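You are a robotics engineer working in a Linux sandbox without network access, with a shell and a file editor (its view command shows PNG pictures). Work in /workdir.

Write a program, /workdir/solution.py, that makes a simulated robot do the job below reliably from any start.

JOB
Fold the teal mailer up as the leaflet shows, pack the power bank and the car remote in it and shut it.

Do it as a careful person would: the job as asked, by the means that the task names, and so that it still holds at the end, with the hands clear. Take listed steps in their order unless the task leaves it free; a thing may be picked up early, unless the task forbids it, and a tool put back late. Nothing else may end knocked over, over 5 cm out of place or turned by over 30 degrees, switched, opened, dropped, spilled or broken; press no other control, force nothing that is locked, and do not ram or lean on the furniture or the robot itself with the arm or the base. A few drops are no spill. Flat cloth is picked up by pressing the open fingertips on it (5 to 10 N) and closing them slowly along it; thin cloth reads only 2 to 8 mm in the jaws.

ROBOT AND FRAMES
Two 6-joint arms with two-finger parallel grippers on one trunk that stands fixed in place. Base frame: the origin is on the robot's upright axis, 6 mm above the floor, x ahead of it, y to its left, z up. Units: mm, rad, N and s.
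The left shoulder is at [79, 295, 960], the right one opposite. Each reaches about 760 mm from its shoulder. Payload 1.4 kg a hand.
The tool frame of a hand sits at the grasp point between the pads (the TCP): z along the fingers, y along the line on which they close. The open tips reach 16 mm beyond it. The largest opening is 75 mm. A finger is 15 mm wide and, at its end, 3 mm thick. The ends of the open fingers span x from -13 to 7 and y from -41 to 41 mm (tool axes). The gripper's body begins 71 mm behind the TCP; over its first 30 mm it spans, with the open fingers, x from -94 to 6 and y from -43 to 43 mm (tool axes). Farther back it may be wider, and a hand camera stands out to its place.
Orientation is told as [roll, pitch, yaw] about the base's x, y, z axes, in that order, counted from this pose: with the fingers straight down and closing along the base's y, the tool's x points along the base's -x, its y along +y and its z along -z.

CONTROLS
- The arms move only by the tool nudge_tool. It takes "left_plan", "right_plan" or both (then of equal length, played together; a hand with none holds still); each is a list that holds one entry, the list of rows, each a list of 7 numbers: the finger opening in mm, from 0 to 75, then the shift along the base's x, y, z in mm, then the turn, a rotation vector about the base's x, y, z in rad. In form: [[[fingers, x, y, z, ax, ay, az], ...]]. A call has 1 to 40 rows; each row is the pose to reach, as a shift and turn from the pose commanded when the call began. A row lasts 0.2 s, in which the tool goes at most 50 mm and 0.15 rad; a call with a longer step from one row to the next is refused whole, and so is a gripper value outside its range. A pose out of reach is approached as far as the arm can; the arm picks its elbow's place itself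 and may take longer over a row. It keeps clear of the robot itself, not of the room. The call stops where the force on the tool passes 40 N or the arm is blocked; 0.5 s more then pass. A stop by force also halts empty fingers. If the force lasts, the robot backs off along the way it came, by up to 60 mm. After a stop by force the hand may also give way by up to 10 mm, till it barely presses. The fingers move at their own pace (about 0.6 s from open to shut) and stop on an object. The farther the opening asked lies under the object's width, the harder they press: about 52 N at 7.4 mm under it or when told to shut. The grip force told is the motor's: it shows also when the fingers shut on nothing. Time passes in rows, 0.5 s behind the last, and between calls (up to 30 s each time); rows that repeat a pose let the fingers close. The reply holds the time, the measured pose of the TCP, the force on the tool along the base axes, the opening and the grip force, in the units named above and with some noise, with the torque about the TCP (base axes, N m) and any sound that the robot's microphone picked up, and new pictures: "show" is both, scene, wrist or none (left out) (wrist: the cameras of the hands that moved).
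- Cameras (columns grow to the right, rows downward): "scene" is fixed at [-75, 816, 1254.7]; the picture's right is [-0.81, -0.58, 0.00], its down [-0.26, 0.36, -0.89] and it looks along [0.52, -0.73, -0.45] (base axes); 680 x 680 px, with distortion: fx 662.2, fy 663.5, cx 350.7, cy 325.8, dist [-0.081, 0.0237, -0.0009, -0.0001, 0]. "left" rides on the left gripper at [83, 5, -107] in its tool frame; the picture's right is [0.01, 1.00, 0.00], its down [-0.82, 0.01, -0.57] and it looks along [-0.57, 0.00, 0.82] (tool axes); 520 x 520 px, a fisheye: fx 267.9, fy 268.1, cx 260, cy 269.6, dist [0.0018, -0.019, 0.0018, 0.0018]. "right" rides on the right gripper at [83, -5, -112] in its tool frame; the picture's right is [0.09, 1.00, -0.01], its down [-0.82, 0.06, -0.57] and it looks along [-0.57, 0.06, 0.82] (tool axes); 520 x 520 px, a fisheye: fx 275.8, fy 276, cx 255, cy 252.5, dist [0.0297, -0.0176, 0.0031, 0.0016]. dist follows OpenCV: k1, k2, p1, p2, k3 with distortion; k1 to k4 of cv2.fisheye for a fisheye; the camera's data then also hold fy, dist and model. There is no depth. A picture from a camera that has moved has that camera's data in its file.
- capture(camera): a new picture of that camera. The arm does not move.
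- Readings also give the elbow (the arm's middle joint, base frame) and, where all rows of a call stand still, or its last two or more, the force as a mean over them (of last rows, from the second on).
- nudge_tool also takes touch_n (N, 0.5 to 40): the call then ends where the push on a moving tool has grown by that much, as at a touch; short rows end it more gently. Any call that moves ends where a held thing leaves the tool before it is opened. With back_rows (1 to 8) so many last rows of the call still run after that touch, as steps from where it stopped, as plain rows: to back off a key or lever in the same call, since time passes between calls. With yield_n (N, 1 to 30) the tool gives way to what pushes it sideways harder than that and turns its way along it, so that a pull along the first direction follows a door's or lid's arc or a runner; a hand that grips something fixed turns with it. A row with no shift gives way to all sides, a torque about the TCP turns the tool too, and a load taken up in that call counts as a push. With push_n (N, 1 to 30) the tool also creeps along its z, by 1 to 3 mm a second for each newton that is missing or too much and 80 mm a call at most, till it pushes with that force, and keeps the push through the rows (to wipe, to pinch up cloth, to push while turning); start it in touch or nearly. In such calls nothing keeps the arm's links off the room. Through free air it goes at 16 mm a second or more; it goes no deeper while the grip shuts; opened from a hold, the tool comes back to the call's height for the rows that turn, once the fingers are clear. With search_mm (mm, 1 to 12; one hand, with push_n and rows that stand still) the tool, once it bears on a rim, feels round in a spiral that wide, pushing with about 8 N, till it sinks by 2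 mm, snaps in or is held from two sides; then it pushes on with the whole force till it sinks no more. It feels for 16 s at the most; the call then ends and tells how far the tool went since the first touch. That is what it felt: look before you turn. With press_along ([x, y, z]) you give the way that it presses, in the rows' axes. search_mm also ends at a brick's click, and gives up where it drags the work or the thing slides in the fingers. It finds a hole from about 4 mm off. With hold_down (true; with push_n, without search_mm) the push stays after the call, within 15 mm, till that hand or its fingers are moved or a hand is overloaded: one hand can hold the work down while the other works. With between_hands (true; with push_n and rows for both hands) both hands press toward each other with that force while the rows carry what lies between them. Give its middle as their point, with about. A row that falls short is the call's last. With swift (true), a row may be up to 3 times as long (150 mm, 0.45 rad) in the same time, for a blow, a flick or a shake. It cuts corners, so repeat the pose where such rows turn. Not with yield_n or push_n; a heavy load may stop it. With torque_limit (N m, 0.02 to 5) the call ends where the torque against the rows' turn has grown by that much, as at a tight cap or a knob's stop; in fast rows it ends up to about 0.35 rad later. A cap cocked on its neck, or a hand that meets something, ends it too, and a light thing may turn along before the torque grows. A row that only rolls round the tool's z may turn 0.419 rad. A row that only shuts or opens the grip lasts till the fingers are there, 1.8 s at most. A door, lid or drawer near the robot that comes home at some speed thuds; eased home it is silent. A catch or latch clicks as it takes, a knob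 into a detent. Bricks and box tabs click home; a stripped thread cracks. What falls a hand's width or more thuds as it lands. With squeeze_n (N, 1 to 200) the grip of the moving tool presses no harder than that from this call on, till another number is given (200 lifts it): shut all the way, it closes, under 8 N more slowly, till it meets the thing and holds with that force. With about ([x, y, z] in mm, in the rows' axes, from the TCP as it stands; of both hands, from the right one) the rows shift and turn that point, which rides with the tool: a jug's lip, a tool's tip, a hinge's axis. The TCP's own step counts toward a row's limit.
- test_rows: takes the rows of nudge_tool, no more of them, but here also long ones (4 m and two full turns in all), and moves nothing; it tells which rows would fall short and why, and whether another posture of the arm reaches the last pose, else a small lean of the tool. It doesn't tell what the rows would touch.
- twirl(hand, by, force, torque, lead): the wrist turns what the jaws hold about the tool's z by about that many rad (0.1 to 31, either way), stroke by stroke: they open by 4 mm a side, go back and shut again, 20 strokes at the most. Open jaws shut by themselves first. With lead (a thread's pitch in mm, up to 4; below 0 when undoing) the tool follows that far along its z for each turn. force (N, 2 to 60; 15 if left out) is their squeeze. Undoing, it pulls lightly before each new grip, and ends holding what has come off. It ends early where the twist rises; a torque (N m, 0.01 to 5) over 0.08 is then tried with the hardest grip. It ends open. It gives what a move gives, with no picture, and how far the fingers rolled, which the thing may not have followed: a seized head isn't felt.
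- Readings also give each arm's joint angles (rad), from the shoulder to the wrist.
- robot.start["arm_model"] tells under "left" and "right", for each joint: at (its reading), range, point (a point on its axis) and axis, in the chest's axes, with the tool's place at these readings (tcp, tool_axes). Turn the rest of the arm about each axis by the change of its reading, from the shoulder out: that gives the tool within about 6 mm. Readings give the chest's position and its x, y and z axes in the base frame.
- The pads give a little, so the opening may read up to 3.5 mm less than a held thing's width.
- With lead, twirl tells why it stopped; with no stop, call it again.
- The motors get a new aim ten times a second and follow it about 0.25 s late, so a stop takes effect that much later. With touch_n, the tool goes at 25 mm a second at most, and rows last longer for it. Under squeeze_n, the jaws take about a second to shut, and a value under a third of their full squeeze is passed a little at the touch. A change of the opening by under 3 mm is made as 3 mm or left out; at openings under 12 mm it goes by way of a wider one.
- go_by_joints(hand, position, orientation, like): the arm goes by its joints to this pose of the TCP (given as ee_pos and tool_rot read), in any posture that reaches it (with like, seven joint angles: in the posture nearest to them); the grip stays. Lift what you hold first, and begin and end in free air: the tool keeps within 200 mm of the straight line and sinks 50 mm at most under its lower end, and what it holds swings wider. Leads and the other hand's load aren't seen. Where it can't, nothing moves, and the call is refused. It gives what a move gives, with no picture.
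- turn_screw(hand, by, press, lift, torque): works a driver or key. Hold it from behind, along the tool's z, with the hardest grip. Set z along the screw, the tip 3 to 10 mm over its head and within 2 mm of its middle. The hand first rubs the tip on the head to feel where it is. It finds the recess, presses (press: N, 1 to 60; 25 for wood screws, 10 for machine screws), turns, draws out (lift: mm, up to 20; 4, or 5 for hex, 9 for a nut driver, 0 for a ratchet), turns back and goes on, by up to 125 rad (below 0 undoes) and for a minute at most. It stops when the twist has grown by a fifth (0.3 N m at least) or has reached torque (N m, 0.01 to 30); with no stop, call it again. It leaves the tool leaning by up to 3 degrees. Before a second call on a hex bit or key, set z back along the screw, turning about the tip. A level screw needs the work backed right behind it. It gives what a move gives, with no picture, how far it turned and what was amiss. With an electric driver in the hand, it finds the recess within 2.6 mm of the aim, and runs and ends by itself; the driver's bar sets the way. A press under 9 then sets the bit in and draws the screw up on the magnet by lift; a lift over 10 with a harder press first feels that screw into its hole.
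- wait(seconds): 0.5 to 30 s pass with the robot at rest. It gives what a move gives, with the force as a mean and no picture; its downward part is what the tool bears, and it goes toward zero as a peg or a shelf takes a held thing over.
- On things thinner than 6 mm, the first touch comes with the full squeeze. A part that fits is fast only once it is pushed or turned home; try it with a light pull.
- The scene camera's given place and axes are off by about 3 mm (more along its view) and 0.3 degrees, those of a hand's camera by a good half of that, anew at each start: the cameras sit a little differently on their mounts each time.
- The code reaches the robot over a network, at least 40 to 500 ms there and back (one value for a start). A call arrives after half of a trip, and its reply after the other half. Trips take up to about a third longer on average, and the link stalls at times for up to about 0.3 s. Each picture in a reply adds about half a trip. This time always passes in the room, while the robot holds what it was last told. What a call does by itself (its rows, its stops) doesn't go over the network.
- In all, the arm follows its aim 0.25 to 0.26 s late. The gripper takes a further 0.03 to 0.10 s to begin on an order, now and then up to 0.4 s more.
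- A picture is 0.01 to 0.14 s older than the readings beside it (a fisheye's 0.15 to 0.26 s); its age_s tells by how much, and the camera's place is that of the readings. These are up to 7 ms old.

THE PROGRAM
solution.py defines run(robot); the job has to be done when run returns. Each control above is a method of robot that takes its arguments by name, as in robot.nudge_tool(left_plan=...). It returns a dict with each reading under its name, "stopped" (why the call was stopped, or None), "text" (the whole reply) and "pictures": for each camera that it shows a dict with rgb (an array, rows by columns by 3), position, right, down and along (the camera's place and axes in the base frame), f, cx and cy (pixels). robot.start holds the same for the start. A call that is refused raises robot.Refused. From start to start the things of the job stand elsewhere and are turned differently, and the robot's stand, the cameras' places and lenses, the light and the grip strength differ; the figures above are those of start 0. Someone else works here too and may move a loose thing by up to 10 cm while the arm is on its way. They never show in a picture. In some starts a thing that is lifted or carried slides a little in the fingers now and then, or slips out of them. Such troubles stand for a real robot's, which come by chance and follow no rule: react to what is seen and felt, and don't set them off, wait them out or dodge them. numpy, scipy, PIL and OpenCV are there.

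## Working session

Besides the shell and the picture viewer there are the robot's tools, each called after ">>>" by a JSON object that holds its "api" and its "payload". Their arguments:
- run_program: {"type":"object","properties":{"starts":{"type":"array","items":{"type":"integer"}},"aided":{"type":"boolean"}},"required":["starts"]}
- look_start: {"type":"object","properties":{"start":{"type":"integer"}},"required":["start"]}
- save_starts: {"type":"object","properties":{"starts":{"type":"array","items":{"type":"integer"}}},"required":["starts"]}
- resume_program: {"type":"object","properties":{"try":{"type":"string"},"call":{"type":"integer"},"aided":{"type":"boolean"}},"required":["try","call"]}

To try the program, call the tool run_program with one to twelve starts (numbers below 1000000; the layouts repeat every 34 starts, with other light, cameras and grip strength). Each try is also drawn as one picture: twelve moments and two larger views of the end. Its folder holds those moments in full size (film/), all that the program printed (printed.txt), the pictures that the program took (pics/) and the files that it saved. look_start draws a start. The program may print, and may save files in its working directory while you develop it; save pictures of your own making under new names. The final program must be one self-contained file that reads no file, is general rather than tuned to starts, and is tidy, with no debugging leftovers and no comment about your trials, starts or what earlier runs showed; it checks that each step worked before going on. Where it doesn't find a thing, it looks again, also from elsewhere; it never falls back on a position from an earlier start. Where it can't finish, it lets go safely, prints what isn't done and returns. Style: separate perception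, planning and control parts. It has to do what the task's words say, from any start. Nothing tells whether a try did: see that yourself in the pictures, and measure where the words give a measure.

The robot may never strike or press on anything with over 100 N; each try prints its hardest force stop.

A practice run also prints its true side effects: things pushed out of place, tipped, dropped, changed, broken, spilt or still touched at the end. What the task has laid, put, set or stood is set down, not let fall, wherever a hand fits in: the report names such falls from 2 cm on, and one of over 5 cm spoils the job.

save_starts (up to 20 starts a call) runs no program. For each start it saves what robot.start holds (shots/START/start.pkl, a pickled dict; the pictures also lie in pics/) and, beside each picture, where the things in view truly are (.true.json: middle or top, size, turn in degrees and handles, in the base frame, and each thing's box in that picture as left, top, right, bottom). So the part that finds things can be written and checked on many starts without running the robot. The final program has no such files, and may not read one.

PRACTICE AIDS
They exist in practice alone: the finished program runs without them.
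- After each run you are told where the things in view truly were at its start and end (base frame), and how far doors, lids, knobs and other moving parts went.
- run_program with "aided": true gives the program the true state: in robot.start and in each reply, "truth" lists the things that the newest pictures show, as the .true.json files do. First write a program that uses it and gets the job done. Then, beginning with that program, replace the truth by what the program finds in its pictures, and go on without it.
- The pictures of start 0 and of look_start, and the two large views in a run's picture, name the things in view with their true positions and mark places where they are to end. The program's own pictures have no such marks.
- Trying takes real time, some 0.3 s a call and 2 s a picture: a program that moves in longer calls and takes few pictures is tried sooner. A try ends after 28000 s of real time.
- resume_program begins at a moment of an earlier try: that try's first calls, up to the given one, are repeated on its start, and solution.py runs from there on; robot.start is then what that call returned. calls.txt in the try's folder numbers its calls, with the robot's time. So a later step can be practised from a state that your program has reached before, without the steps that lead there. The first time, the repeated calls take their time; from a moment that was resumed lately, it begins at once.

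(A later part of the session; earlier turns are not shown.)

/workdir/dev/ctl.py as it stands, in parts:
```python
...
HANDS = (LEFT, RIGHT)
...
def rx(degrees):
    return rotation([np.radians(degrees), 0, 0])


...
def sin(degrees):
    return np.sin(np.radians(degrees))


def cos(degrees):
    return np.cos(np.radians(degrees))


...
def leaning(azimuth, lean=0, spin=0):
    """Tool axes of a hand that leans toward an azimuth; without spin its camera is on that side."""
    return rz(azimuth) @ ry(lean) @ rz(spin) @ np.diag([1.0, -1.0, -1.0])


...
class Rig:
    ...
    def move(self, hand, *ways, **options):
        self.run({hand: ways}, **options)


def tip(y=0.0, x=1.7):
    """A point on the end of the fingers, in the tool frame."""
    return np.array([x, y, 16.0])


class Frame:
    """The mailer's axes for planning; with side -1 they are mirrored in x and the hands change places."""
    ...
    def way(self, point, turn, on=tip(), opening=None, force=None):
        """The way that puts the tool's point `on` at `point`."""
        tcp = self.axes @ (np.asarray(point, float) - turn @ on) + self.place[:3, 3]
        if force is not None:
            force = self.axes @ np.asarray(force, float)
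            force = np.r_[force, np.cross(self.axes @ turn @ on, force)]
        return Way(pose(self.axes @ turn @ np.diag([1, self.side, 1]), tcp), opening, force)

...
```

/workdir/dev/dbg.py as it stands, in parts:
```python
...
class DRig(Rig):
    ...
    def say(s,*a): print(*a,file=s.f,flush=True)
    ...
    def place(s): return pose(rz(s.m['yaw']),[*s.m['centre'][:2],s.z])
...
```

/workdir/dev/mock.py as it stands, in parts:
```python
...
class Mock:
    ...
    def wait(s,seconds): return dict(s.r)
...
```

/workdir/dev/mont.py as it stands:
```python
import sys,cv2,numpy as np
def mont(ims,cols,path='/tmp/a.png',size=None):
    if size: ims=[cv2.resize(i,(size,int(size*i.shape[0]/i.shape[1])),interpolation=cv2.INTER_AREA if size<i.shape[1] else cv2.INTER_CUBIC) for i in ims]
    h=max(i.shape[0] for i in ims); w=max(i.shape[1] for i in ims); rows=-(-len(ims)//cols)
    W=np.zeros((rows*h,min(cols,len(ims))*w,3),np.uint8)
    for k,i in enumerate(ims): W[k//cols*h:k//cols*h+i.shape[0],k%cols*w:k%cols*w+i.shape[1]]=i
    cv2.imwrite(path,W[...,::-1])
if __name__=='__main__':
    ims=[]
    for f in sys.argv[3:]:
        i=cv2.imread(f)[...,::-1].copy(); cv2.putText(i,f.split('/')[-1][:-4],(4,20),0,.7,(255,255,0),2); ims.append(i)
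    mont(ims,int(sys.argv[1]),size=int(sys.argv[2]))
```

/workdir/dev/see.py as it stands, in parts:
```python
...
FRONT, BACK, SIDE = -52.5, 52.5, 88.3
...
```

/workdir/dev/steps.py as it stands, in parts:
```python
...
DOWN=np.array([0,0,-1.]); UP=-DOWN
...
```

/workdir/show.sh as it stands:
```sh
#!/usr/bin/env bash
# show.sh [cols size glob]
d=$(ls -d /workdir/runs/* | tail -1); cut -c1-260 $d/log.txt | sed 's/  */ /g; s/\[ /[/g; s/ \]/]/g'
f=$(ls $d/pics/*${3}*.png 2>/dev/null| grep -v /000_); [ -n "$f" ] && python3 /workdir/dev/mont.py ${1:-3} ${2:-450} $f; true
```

View /tmp/a.png

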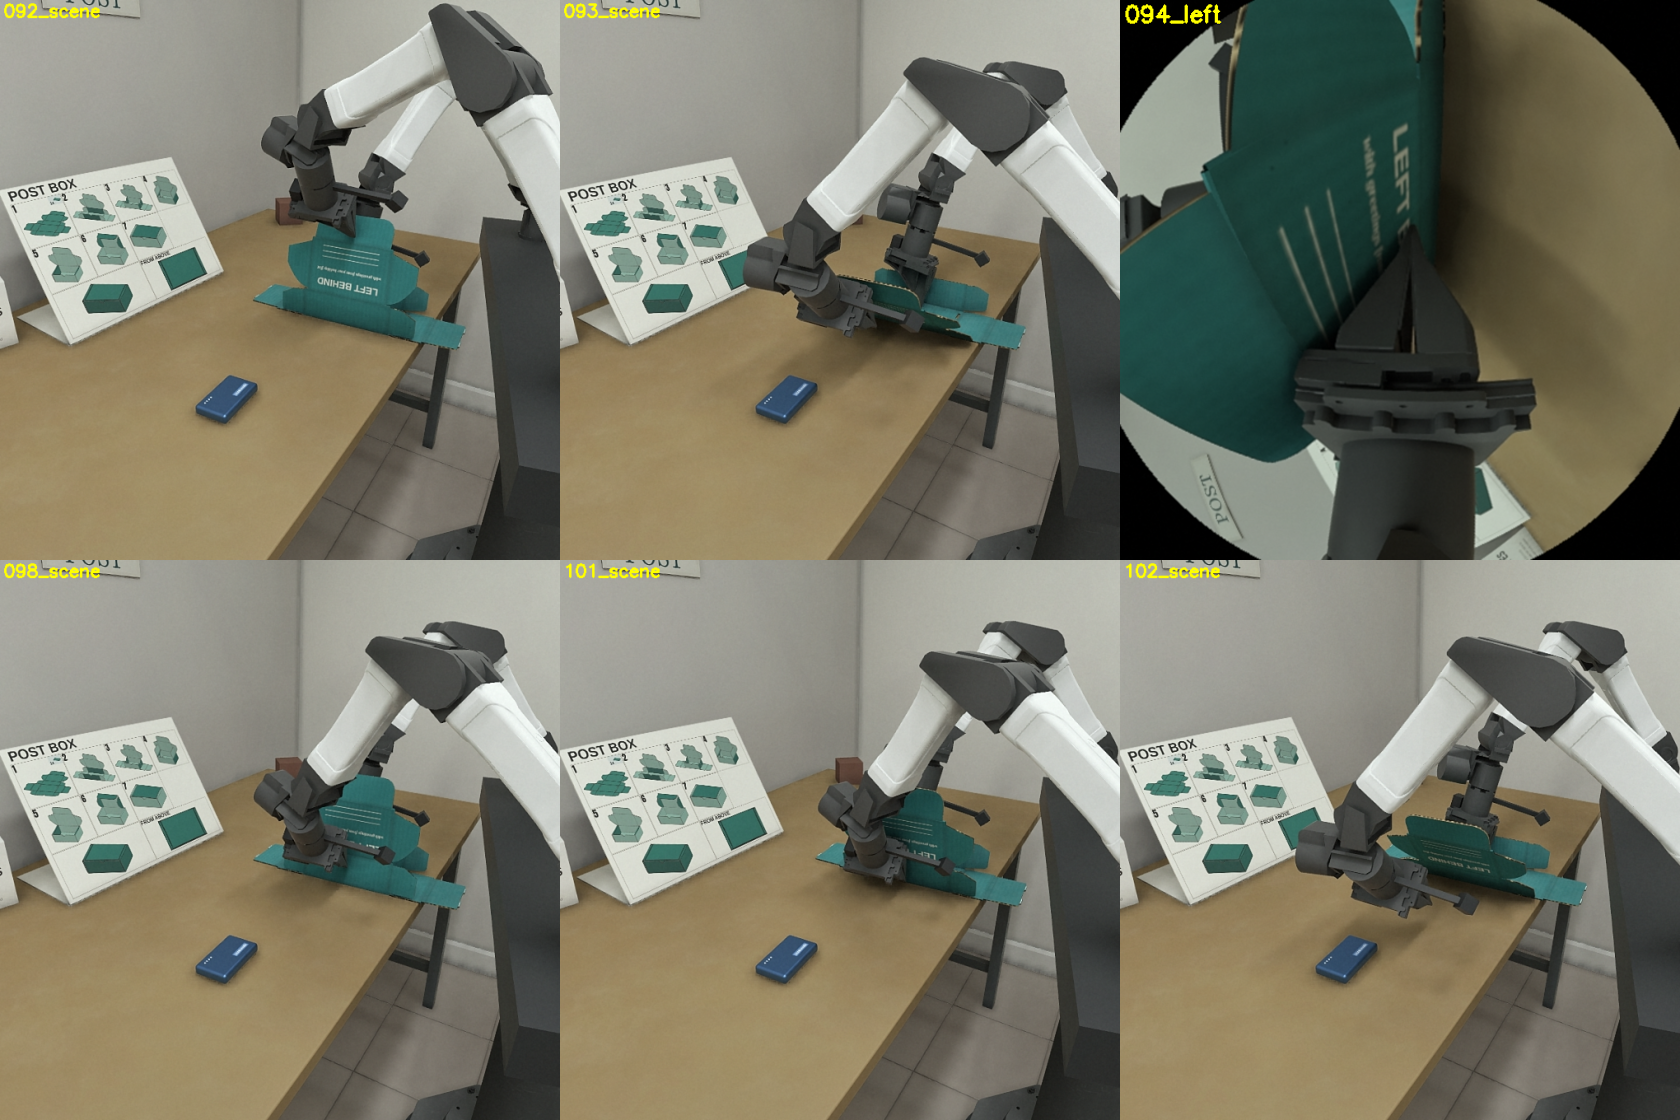

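```bash
cd /workdir
cat > solution.py <<'E'
import sys; sys.path.insert(0,'/workdir/dev')
from dbg import *
from steps import *
def run(robot):
  g=DRig(robot); L,R=HANDS
  try:
    F=Frame(g.place()); RH=leaning(260,35,10); RP=lambda b:rx(-b)@leaning(180,5); P=np.array([190,0,1.5])
    g.run({R:[F.way([100,-150,100],RH,tip(0,7),0),F.way(P+UP*60,RH,tip(0,7)),F.way(P+UP*15,RH,tip(0,7))],L:[F.way([30,290,60],RP(20),tip(),0),F.way([30,280,15],RP(48),tip(),0)]},dwell=1)
    g.move(R,F.way(P,RH,tip(0,7)),F.way(P,RH,tip(0,7),force=DOWN*16),speed=6,tag='hold')
    arc=lambda a,b,r=46,n=0:F.way([20,BACK+r*cos(a),r*sin(a)],RP(b),tip(-3),force=n*np.array([0,-sin(a),cos(a)]))
    g.move(L,F.way([30,272,6],RP(48),tip(-3)),F.way([30,253,6],RP(48),tip(-3)),speed=8,tag='under')
    g.move(L,*[arc(*a) for a in ((10,48,196),(25,48,188),(45,45,182),(65,45,170),(85,45,150),(100,45,140),(115,45,135),(135,45,130))],speed=15,tag='long',show='scene')
    for a in ((138,45,90),(140,40,48,3),(150,30,48,6),(160,25,48,10),(165,20,48,14)): g.move(L,arc(*a),speed=8,tag='arc%d'%a[0],dwell=2,show='scene' if a[0] in (140,165) else 'none')
    g.move(L,arc(140,30),arc(110,48),arc(80,48),arc(50,48,60),arc(30,48,130),speed=15,tag='off',show='scene')
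  except Halted as e: g.say('HALT',e)
E
python dev/mock.py 27 406 -51 -10
```

```text
mock ok, 29 s []
```

>>> {"api": "resume_program", "payload": {"try": "034_start27", "call": 58, "aided": true}}

```text
start 27: the program ran to its end; ended at 157 s after 10 calls; force stops 0; side effects: post box right inner is still touched; picture: runs/036_start27/film.png
truly, at the start (base frame, mm): teal mailer middle [452.0, -17.0, 734.0], turned -91.0 degrees; power bank middle [521.0, 287.0, 740.0], turned -98.0 degrees; teal mailer inside top [456.0, -17.0, 735.0], turned -91.0 degrees; car remote middle [495.0, -349.0, 741.0], turned -1.0 degrees; teal mailer left front ear middle [373.0, 91.0, 734.0], turned to -0.0 degrees (shut 90.0, open 0.0); teal mailer front wall middle [371.0, -17.0, 734.0], turned to 0.0 degrees (shut 90.0, open 0.0); teal mailer left outer wall middle [453.0, 100.0, 734.0], turned to -0.0 degrees (shut 90.0, open 0.0); teal mailer left wall top middle [454.0, 132.0, 734.0], turned to 0.0 degrees (shut 90.0, open 0.0); teal mailer right front ear middle [371.0, -124.0, 734.0], turned to -0.0 degrees (shut 90.0, open 0.0); teal mailer left inner wall middle [454.0, 164.0, 734.0], turned to 0.0 degrees (shut 90.0, open 0.0); teal mailer right outer wall middle [451.0, -135.0, 734.0], turned to -0.0 degrees (shut 90.0, open 0.0); teal mailer right wall top middle [451.0, -167.0, 734.0], turned to 0.0 degrees (shut 90.0, open 0.0); teal mailer right inner wall middle [450.0, -199.0, 734.0], turned to 0.0 degrees (shut 90.0, open 0.0); teal mailer left back ear middle [533.0, 90.0, 734.0], turned to 0.0 degrees (shut 90.0, open 0.0); teal mailer back wall middle [534.0, -18.0, 734.0], turned to -0.0 degrees (shut 90.0, open 0.0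); teal mailer right back ear middle [531.0, -126.0, 734.0], turned to 0.0 degrees (shut 90.0, open 0.0)
truly, at the end (base frame, mm): teal mailer middle [402.0, -65.0, 734.0], turned -7.0 degrees; power bank middle [521.0, 287.0, 740.0], turned -98.0 degrees; teal mailer right inner wall middle [583.0, -86.0, 734.0], turned to 0.1 degrees (shut 90.0, open 0.0); teal mailer right wall top middle [551.0, -82.0, 734.0], turned to -0.1 degrees (shut 90.0, open 0.0); teal mailer right outer wall middle [519.0, -79.0, 734.0], turned to 0.0 degrees (shut 90.0, open 0.0); teal mailer right back ear middle [516.0, -19.0, 761.0], turned to -7.1 degrees (shut 90.0, open 0.0); teal mailer right front ear middle [498.0, -145.0, 760.0], turned to -33.0 degrees (shut 90.0, open 0.0); teal mailer lid middle [410.0, 0.0, 842.0], turned to 1.2 degrees (shut 90.0, open 0.0); teal mailer back wall middle [409.0, -9.0, 763.0], turned to 82.5 degrees (shut 90.0, open 0.0); teal mailer right lid wing middle [508.0, -11.0, 842.0], turned to 0.1 degrees (shut 90.0, open 0.0); teal mailer tuck flap middle [410.0, 1.0, 917.0], turned to 17.9 degrees (shut 90.0, open 0.0); teal mailer left lid wing middle [313.0, 12.0, 842.0], turned to 0.1 degrees (shut 90.0, open 0.0); teal mailer left back ear middle [302.0, 6.0, 761.0], turned to -7.1 degrees (shut 90.0, open 0.0); teal mailer front wall middle [396.0, -120.0, 762.0], turned to 83.9 degrees (shut 90.0, open 0.0); teal mailer left outer wall middle [286.0, -51.0, 734.0], turned to -0.0 degrees (shut 90.0, open 0.0); teal mailer left wall top middle [254.0, -47.0, 734.0], turned to 0.0 degrees (shut 90.0, open 0.0)
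truly, parts that move: teal mailer left front ear turns from 90 (shut) to 0 (open) degrees: -0 at the start, -33 to -0 on the way, -33 at the end; teal mailer front wall turns from 90 (shut) to 0 (open) degrees: 0 at the start, 0 to 83.9 on the way, 83.9 at the end; teal mailer left outer wall turns from 90 (shut) to 0 (open) degrees: -0 at the start, -0 to -0 on the way, -0 at the end; teal mailer left wall top turns from 90 (shut) to 0 (open) degrees: 0 at the start, 0 to 0 on the way, 0 at the end; teal mailer right front ear turns from 90 (shut) to 0 (open) degrees: -0 at the start, -33 to -0 on the way, -33 at the end; teal mailer left inner wall turns from 90 (shut) to 0 (open) degrees: 0 at the start, 0 to 0 on the way, 0 at the end; teal mailer right outer wall turns from 90 (shut) to 0 (open) degrees: -0 at the start, -0 to -0 on the way, 0 at the end; teal mailer right wall top turns from 90 (shut) to 0 (open) degrees: 0 at the start, -0.1 to 0 on the way, -0.1 at the end
```

```bash
cd /workdir && bash show.sh 4 450
```

```text
60 hold r e[-4 -3 -4] F[1 1 12] o0/40 |404 -55 734 y-10 t0| fw=84 tf=16 lfe=-33 rfe=-33
61 under l e[-1 0 -2] F[4 2 -1] o0/42 |404 -55 734 y-10 t0|
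62 long l e[-1 -1 2] F[-4 4 2] o0/41 |402 -65 734 y-7 t0| tf=18 l=8 bw=128
63 arc138 l e[0 -3 3] F[-3 0 2] o0/42 |402 -65 734 y-7 t0| l=4 bw=133
64 arc140 l e[1 -5 4] F[1 0 2] o0/42 |402 -65 734 y-7 t0| l=1
65 arc150 l e[0 -2 6] F[-2 4 7] o0/42 |402 -65 734 y-7 t0| bw=138 rbe=-3 lbe=-3
66 arc160 l e[-1 -1 8] F[-1 7 16] o0/42 |402 -65 734 y-7 t0| bw=143 rbe=-11 lbe=-11
67 arc165 l e[-1 -1 9] F[1 6 20] o0/41 |402 -65 734 y-7 t0| bw=146 rbe=-20 lbe=-20
68 off l e[-1 0 -1] F[0 0 0] o0/42 |402 -65 734 y-7 t0| bw=82 rbe=-7 lbe=-7
```

View /tmp/a.png

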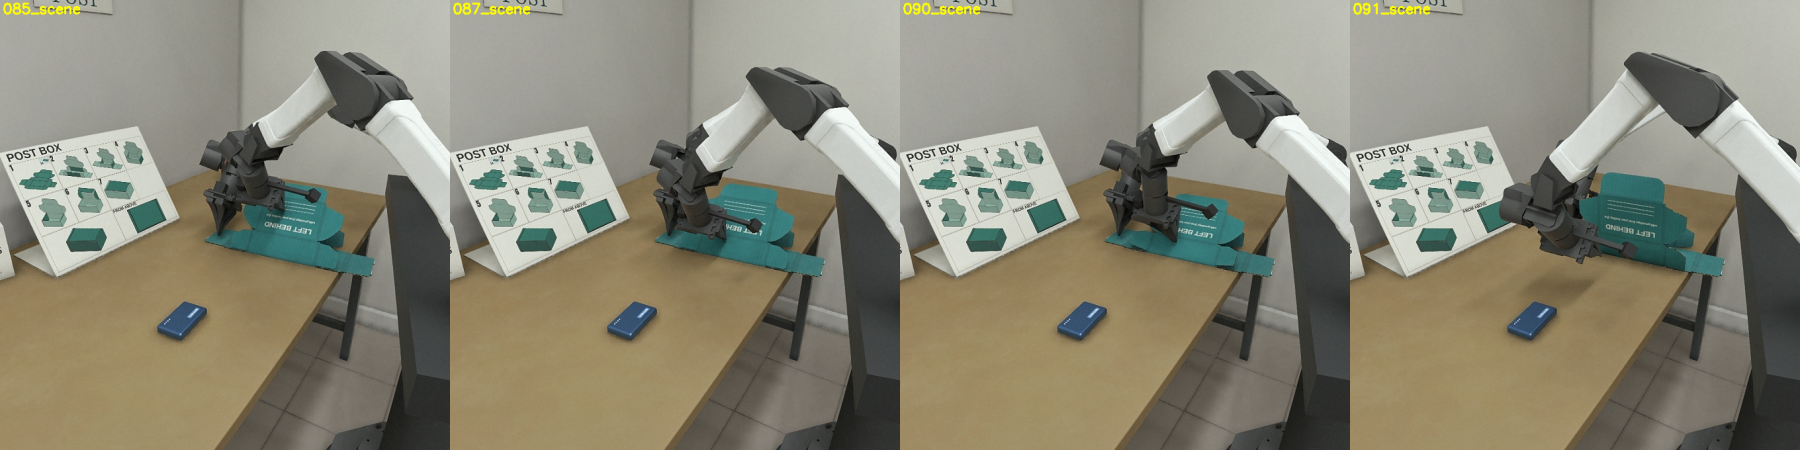

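```bash
cd /workdir && cat > solution.py <<'E'
import sys; sys.path.insert(0,'/workdir/dev')
from dbg import *
from steps import *
def run(robot):
  g=DRig(robot); L,R=HANDS
  try:
    F=Frame(g.place()); RP=lambda b:rx(-b)@leaning(180,5)
    arc=lambda a,b,r=46,n=0:F.way([20,BACK+r*cos(a),r*sin(a)],RP(b),tip(-3),force=n*np.array([0,-sin(a),cos(a)]))
    for w in (0,10,30,60):
      g.move(L,arc(120,45),arc(140,40,48,2),speed=15,tag='on')
      for k in range(w//10): robot.wait(seconds=10); g.n+=1
      g.move(L,arc(140,40,48,2),tag='held')
      g.move(L,arc(120,45),arc(100,48),arc(80,48),arc(60,48),speed=15,tag='off',dwell=3)
      g.move(L,arc(80,48),arc(100,48),speed=15)
  except Halted as e: g.say('HALT',e)
E
python dev/mock.py 27 406 -51 -10
```

```text
mock ok, 30 s []
```

>>> {"api": "resume_program", "payload": {"try": "036_start27", "call": 64, "aided": true}}

```text
start 27: the program ran to its end; ended at 282 s after 26 calls; force stops 0; side effects: post box back is still touched; post box right inner is still touched; picture: runs/037_start27/film.png
truly, at the start (base frame, mm): teal mailer middle [452.0, -17.0, 734.0], turned -91.0 degrees; power bank middle [521.0, 287.0, 740.0], turned -98.0 degrees; teal mailer inside top [456.0, -17.0, 735.0], turned -91.0 degrees; car remote middle [495.0, -349.0, 741.0], turned -1.0 degrees; teal mailer left front ear middle [373.0, 91.0, 734.0], turned to -0.0 degrees (shut 90.0, open 0.0); teal mailer front wall middle [371.0, -17.0, 734.0], turned to 0.0 degrees (shut 90.0, open 0.0); teal mailer left outer wall middle [453.0, 100.0, 734.0], turned to -0.0 degrees (shut 90.0, open 0.0); teal mailer left wall top middle [454.0, 132.0, 734.0], turned to 0.0 degrees (shut 90.0, open 0.0); teal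 mailer right front ear middle [371.0, -124.0, 734.0], turned to -0.0 degrees (shut 90.0, open 0.0); teal mailer left inner wall middle [454.0, 164.0, 734.0], turned to 0.0 degrees (shut 90.0, open 0.0); teal mailer right outer wall middle [451.0, -135.0, 734.0], turned to -0.0 degrees (shut 90.0, open 0.0); teal mailer right wall top middle [451.0, -167.0, 734.0], turned to 0.0 degrees (shut 90.0, open 0.0); teal mailer right inner wall middle [450.0, -199.0, 734.0], turned to 0.0 degrees (shut 90.0, open 0.0); teal mailer left back ear middle [533.0, 90.0, 734.0], turned to 0.0 degrees (shut 90.0, open 0.0); teal mailer back wall middle [534.0, -18.0, 734.0], turned to -0.0 degrees (shut 90.0, open 0.0); teal mailer right back ear middle [531.0, -126.0, 734.0], turned to 0.0 degrees (shut 90.0, open 0.0)
truly, at the end (base frame, mm): teal mailer middle [402.0, -72.0, 734.0], turned -5.0 degrees; power bank middle [521.0, 287.0, 740.0], turned -98.0 degrees; teal mailer right inner wall middle [583.0, -87.0, 734.0], turned to 0.1 degrees (shut 90.0, open 0.0); teal mailer back wall middle [406.0, -19.0, 763.0], turned to 88.4 degrees (shut 90.0, open 0.0); teal mailer right wall top middle [551.0, -84.0, 734.0], turned to -0.1 degrees (shut 90.0, open 0.0); teal mailer lid middle [406.0, -17.0, 843.0], turned to 0.6 degrees (shut 90.0, open 0.0); teal mailer right outer wall middle [519.0, -82.0, 734.0], turned to 0.0 degrees (shut 90.0, open 0.0); teal mailer right back ear middle [514.0, -27.0, 761.0], turned to -1.4 degrees (shut 90.0, open 0.0); teal mailer right lid wing middle [504.0, -25.0, 843.0], turned to 0.1 degrees (shut 90.0, open 0.0); teal mailer right front ear middle [500.0, -148.0, 760.0], turned to -32.9 degrees (shut 90.0, open 0.0); teal mailer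 front wall middle [397.0, -128.0, 762.0], turned to 83.8 degrees (shut 90.0, open 0.0); teal mailer tuck flap middle [406.0, -24.0, 918.0], turned to 17.8 degrees (shut 90.0, open 0.0); teal mailer left lid wing middle [309.0, -9.0, 843.0], turned to 0.1 degrees (shut 90.0, open 0.0); teal mailer left back ear middle [299.0, -10.0, 761.0], turned to -1.4 degrees (shut 90.0, open 0.0); teal mailer left outer wall middle [285.0, -63.0, 734.0], turned to -0.0 degrees (shut 90.0, open 0.0); teal mailer left front ear middle [292.0, -131.0, 760.0], turned to -32.9 degrees (shut 90.0, open 0.0)
truly, parts that move: teal mailer left front ear turns from 90 (shut) to 0 (open) degrees: -0 at the start, -33 to -0 on the way, -32.9 at the end; teal mailer front wall turns from 90 (shut) to 0 (open) degrees: 0 at the start, 0 to 83.9 on the way, 83.8 at the end; teal mailer left outer wall turns from 90 (shut) to 0 (open) degrees: -0 at the start, -0 to -0 on the way, -0 at the end; teal mailer left wall top turns from 90 (shut) to 0 (open) degrees: 0 at the start, 0 to 0 on the way, 0 at the end; teal mailer right front ear turns from 90 (shut) to 0 (open) degrees: -0 at the start, -33 to -0 on the way, -32.9 at the end; teal mailer left inner wall turns from 90 (shut) to 0 (open) degrees: 0 at the start, 0 to 0 on the way, 0 at the end; teal mailer right outer wall turns from 90 (shut) to 0 (open) degrees: -0 at the start, -0 to -0 on the way, 0 at the end; teal mailer right wall top turns from 90 (shut) to 0 (open) degrees: 0 at the start, -0.1 to 0 on the way, -0.1 at the end
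```

```bash
cd /workdir && bash show.sh 4 450
```

```text
65 on l e[1 3 2] F[-2 4 3] o0/42 |402 -65 734 y-7 t0| bw=135 fw=84 rfe=-33 tf=18
66 held l e[0 2 3] F[0 2 4] o0/42 |402 -65 734 y-7 t0|
67 off l e[1 0 0] F[0 0 1] o0/42 |402 -65 734 y-7 t0| bw=76
69 on l e[0 1 0] F[-4 4 5] o0/42 |402 -68 734 y-6 t0| bw=136 rbe=-2 lbe=-2
71 held l e[0 1 1] F[-2 3 3] o0/42 |402 -68 734 y-6 t0|
72 off l e[1 0 -1] F[1 -1 1] o0/42 |402 -68 734 y-6 t0| bw=79
74 on l e[0 2 -1] F[1 2 2] o0/41 |402 -70 734 y-5 t0| bw=135
78 held l e[0 2 -1] F[-1 3 2] o0/42 |402 -71 734 y-5 t0|
79 off l e[0 0 0] F[1 0 1] o0/42 |402 -71 734 y-5 t0| bw=79
81 on l e[0 1 -2] F[-3 4 3] o0/41 |402 -72 734 y-5 t0| bw=135
88 held l e[0 0 -1] F[2 1 2] o0/42 |402 -72 734 y-5 t0|
89 off l e[1 -1 0] F[-1 -1 1] o0/42 |402 -72 734 y-5 t0| bw=79
```

```bash
cd /workdir; ls; wc -l dev/*.py
```

```text
dev
geo.py
pics
runs
shots
show.sh
solution.py
start0
summ.py
   13 dev/cal0.py
   31 dev/cam.py
  246 dev/ctl.py
   53 dev/dbg.py
   41 dev/exp.py
   48 dev/flat.py
   99 dev/lib.py
   31 dev/mock.py
   12 dev/mont.py
  248 dev/see.py
   41 dev/steps.py
   31 dev/t1.py
   42 dev/t2.py
   24 dev/t3.py
   26 dev/t4.py
   18 dev/truecal.py
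 1004 total
```

```bash
cd /workdir; cat dev/ctl.py
```

```text
from collections import namedtuple

import cv2
import numpy as np

LEFT, RIGHT = 'left', 'right'
HANDS = (LEFT, RIGHT)


# ---------------------------------------------------------------- geometry

def rotation(vector):
    return cv2.Rodrigues(np.asarray(vector, float))[0]


def rotvec(matrix):
    axis = np.array([matrix[2, 1] - matrix[1, 2], matrix[0, 2] - matrix[2, 0], matrix[1, 0] - matrix[0, 1]]) / 2
    sine, cosine = np.linalg.norm(axis), (np.trace(matrix) - 1) / 2
    if cosine < -0.99:
        return cv2.Rodrigues(np.ascontiguousarray(matrix))[0].ravel()
    return axis * (np.arctan2(sine, cosine) / sine if sine > 1e-9 else 1.0)


def rx(degrees):
    return rotation([np.radians(degrees), 0, 0])


def ry(degrees):
    return rotation([0, np.radians(degrees), 0])


def rz(degrees):
    return rotation([0, 0, np.radians(degrees)])


def sin(degrees):
    return np.sin(np.radians(degrees))


def cos(degrees):
    return np.cos(np.radians(degrees))


def wrap(degrees, period=360):
    return (degrees + period / 2) % period - period / 2


def pose(turn=np.eye(3), place=(0, 0, 0)):
    matrix = np.eye(4)
    matrix[:3, :3], matrix[:3, 3] = turn, place
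    return matrix


def inverse(matrix):
    return pose(matrix[:3, :3].T, -matrix[:3, :3].T @ matrix[:3, 3])


def apply(matrix, points):
    return np.asarray(points, float) @ matrix[:3, :3].T + matrix[:3, 3]


def difference(to, start):
    """Shift and rotation vector, in the common axes, that lead from one pose to another."""
    return np.r_[to[:3, 3] - start[:3, 3], rotvec(to[:3, :3] @ start[:3, :3].T)]


def displaced(start, step):
    return pose(rotation(step[3:]) @ start[:3, :3], start[:3, 3] + step[:3])


def leaning(azimuth, lean=0, spin=0):
    """Tool axes of a hand that leans toward an azimuth; without spin its camera is on that side."""
    return rz(azimuth) @ ry(lean) @ rz(spin) @ np.diag([1.0, -1.0, -1.0])


# ---------------------------------------------------------------- control

class Halted(Exception):
    """A move could not be planned or did not run to its end."""


Way = namedtuple('Way', 'pose opening force', defaults=(None, None))


class Arm:
    """Kinematics of one arm, with the joint offsets that separate its true pose from the one it reads."""

    JOINTS = [0, 1, 3, 4, 5, 6]
    STIFFNESS = np.array([400, 400, 400, 14, 14, 10]) * 1e3

    def __init__(self, model, chest):
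        self.zero = np.array(model['at'])[self.JOINTS]
        self.limits = np.array(model['range'])[self.JOINTS]
        self.points = np.array(model['point'])[self.JOINTS] + chest
        axes = np.array(model['axis'])[self.JOINTS]
        self.axes = axes / np.linalg.norm(axes, axis=1, keepdims=True)
        u, _, v = np.linalg.svd(np.array(model['tool_axes']).T)
        self.tool = pose(u @ v, np.array(model['tcp']) + chest)
        self.errors = np.zeros(15)

    def deviation(self, joints, errors=None):
        """True minus read joint angles: six offsets, and the sag of the three joints that carry the weight."""
        errors = self.errors if errors is None else errors
        upper, fore, hand = np.cumsum(joints[1:4])
        levers = np.sin([upper, fore - 0.24, hand]) * [1, 0.8, 0.3 * np.sin(joints[4])]
        return errors[:6] + np.r_[0, errors[6:9] * np.cumsum(levers[::-1])[::-1] * [0.5, 1, 3], 0, 0]

    def mounting(self, errors=None):
        """The transform from the arm's nominal place to its true one."""
        shoulder = pose(place=self.points[0])
        return displaced(shoulder, (self.errors if errors is None else errors)[9:15]) @ inverse(shoulder)

    def forward(self, joints):
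        """Tool pose and Jacobian."""
        link, points, axes = np.eye(4), [], []
        for point, axis, angle in zip(self.points, self.axes, joints - self.zero):
            points.append(apply(link, point))
            axes.append(link[:3, :3] @ axis)
            turn = rotation(axis * angle)
            link = link @ pose(turn, point - turn @ point)
        tool, axes = link @ self.tool, np.array(axes)
        return tool, np.vstack([np.cross(axes, tool[:3, 3] - points).T, axes.T])

    def solve(self, goal, joints):
        """Joint angles for a pose, or None."""
        weight = np.array([1, 1, 1, 200, 200, 200.0])
        for _ in range(50):
            tool, jacobian = self.forward(joints)
            error, jacobian = difference(goal, tool) * weight, jacobian * weight[:, None]
            if np.linalg.norm(error) < 0.03:
                return joints
            step = np.linalg.solve(jacobian.T @ jacobian + 10 * np.eye(6), jacobian.T @ error)
            joints = np.clip(joints + step * min(1, 0.4 / np.abs(step).max()), *(self.limits + [-0.15, 0.15]).T)
        return None

    def true_pose(self, joints, errors=None):
        return self.mounting(errors) @ self.forward(joints + self.deviation(joints, errors))[0]

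    def command(self, way, joints, margin=0.0):
        """The pose to order, and its joint angles, so that the tool truly stands there and exerts the force."""
        true = self.solve(inverse(self.mounting()) @ way.pose, joints + self.deviation(joints))
        if true is not None:
            joints = true - self.deviation(true - self.deviation(true))
            if way.force is not None:
                joints = joints + self.forward(true)[1].T @ way.force / self.STIFFNESS
            if (joints > self.limits[:, 0] + margin).all() and (joints < self.limits[:, 1] - margin).all():
                return self.forward(joints)[0], joints
        raise Halted('out of reach: %s %s' % (way.pose[:3, 3].round(), joints.round(2)))


class Rig:
    """Moves the hands along ways given as true poses in the base frame."""

    def __init__(self, robot, model=None):
        self.robot, self.reply = robot, robot.start
        chest = np.array([0, 0, round(robot.start['chest position'][2])])
        self.arms = {hand: Arm((model or robot.start['arm_model'])[hand], chest) for hand in HANDS}
        self.ordered = {hand: self.read_pose(hand) for hand in HANDS}
        self.jaws = {hand: min(75.0, self.opening(hand)) for hand in HANDS}

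    def read_pose(self, hand):
        roll, pitch, yaw = np.degrees(self.reply[hand + '_tool_rot'])
        return pose(rz(yaw) @ ry(pitch) @ rx(roll) @ leaning(180), self.reply[hand + '_ee_pos'])

    def joints(self, hand):
        """The joint angles, refined by the tool's pose, which reads more steadily."""
        rough = np.array(self.reply[hand + '_joint angles'])[Arm.JOINTS]
        exact = self.arms[hand].solve(self.read_pose(hand), rough)
        return rough if exact is None else exact

    def true_pose(self, hand):
        return self.arms[hand].true_pose(self.joints(hand))

    def opening(self, hand):
        return max(0.0, self.reply[hand + '_opening'])

    def reaches(self, hand, ways, margin=0.05):
        joints = np.array([0.5 if hand == LEFT else -0.5, 0.8, 1.3, 0.8, 1.57, 0])
        try:
            for way in ways:
                joints = self.arms[hand].command(way, joints, margin)[1]
        except Halted:
            return False
        return True

    def rows(self, plans, speed, turn):
        """Poses and openings, row by row; the hands pass their n-th ways together."""
        rows = {hand: [(self.ordered[hand], self.jaws[hand])] for hand in plans}
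        joints = {hand: self.joints(hand) for hand in plans}
        for index in range(max(map(len, plans.values()))):
            legs, count = {}, 1
            for hand, ways in plans.items():
                way, (start, opening) = ways[min(index, len(ways) - 1)], rows[hand][-1]
                goal, joints[hand] = self.arms[hand].command(way, joints[hand])
                step = difference(goal, start)
                legs[hand] = start, step, opening, 0 if way.opening is None else way.opening - opening
                count = max(count, np.linalg.norm(step[:3]) / speed, np.linalg.norm(step[3:]) / turn)
            for part in np.linspace(0, 1, int(np.ceil(count)) + 1)[1:]:
                for hand, (start, step, opening, wider) in legs.items():
                    rows[hand].append((displaced(start, step * part), np.clip(opening + wider * part, 0, 75)))
        return {hand: rows[hand][1:] for hand in plans}

    def run(self, plans, speed=30, turn=0.12, dwell=0, **options):
        """Follow a list of ways for each hand, at `speed` mm and `turn` rad a row, then stand for `dwell` rows."""
        rows = {hand: some + some[-1:] * dwell for hand, some in self.rows(plans, speed, turn).items()}
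        for first in range(0, max(map(len, rows.values())), 40):
            part = {hand: some[first:first + 40] for hand, some in rows.items()}
            orders = {hand + '_plan': [[[float(opening), *difference(goal, self.ordered[hand]).tolist()]
                                        for goal, opening in some]] for hand, some in part.items()}
            self.reply = self.robot.nudge_tool(**orders, **options)
            trouble = self.reply['stopped'] or next(
                (key + ' ' + str(told) for key, told in self.reply.items() if 'out of reach' in key), None)
            for hand, some in part.items():
                self.ordered[hand], self.jaws[hand] = some[-1]
                if trouble:
                    self.ordered[hand] = self.read_pose(hand)
            if trouble:
                raise Halted(trouble)

    def move(self, hand, *ways, **options):
        self.run({hand: ways}, **options)


def tip(y=0.0, x=1.7):
    """A point on the end of the fingers, in the tool frame."""
    return np.array([x, y, 16.0])


class Frame:
    """The mailer's axes for planning; with side -1 they are mirrored in x and the hands change places."""

    def __init__(self, place, side=1):
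        self.place, self.side = place, side
        self.left, self.right = HANDS[::side]
        self.axes = place[:3, :3] @ np.diag([side, 1, 1])

    def way(self, point, turn, on=tip(), opening=None, force=None):
        """The way that puts the tool's point `on` at `point`."""
        tcp = self.axes @ (np.asarray(point, float) - turn @ on) + self.place[:3, 3]
        if force is not None:
            force = self.axes @ np.asarray(force, float)
            force = np.r_[force, np.cross(self.axes @ turn @ on, force)]
        return Way(pose(self.axes @ turn @ np.diag([1, self.side, 1]), tcp), opening, force)

    def locate(self, tool, on=tip()):
        return self.axes.T @ (apply(tool, on * [1, self.side, 1]) - self.place[:3, 3])
```

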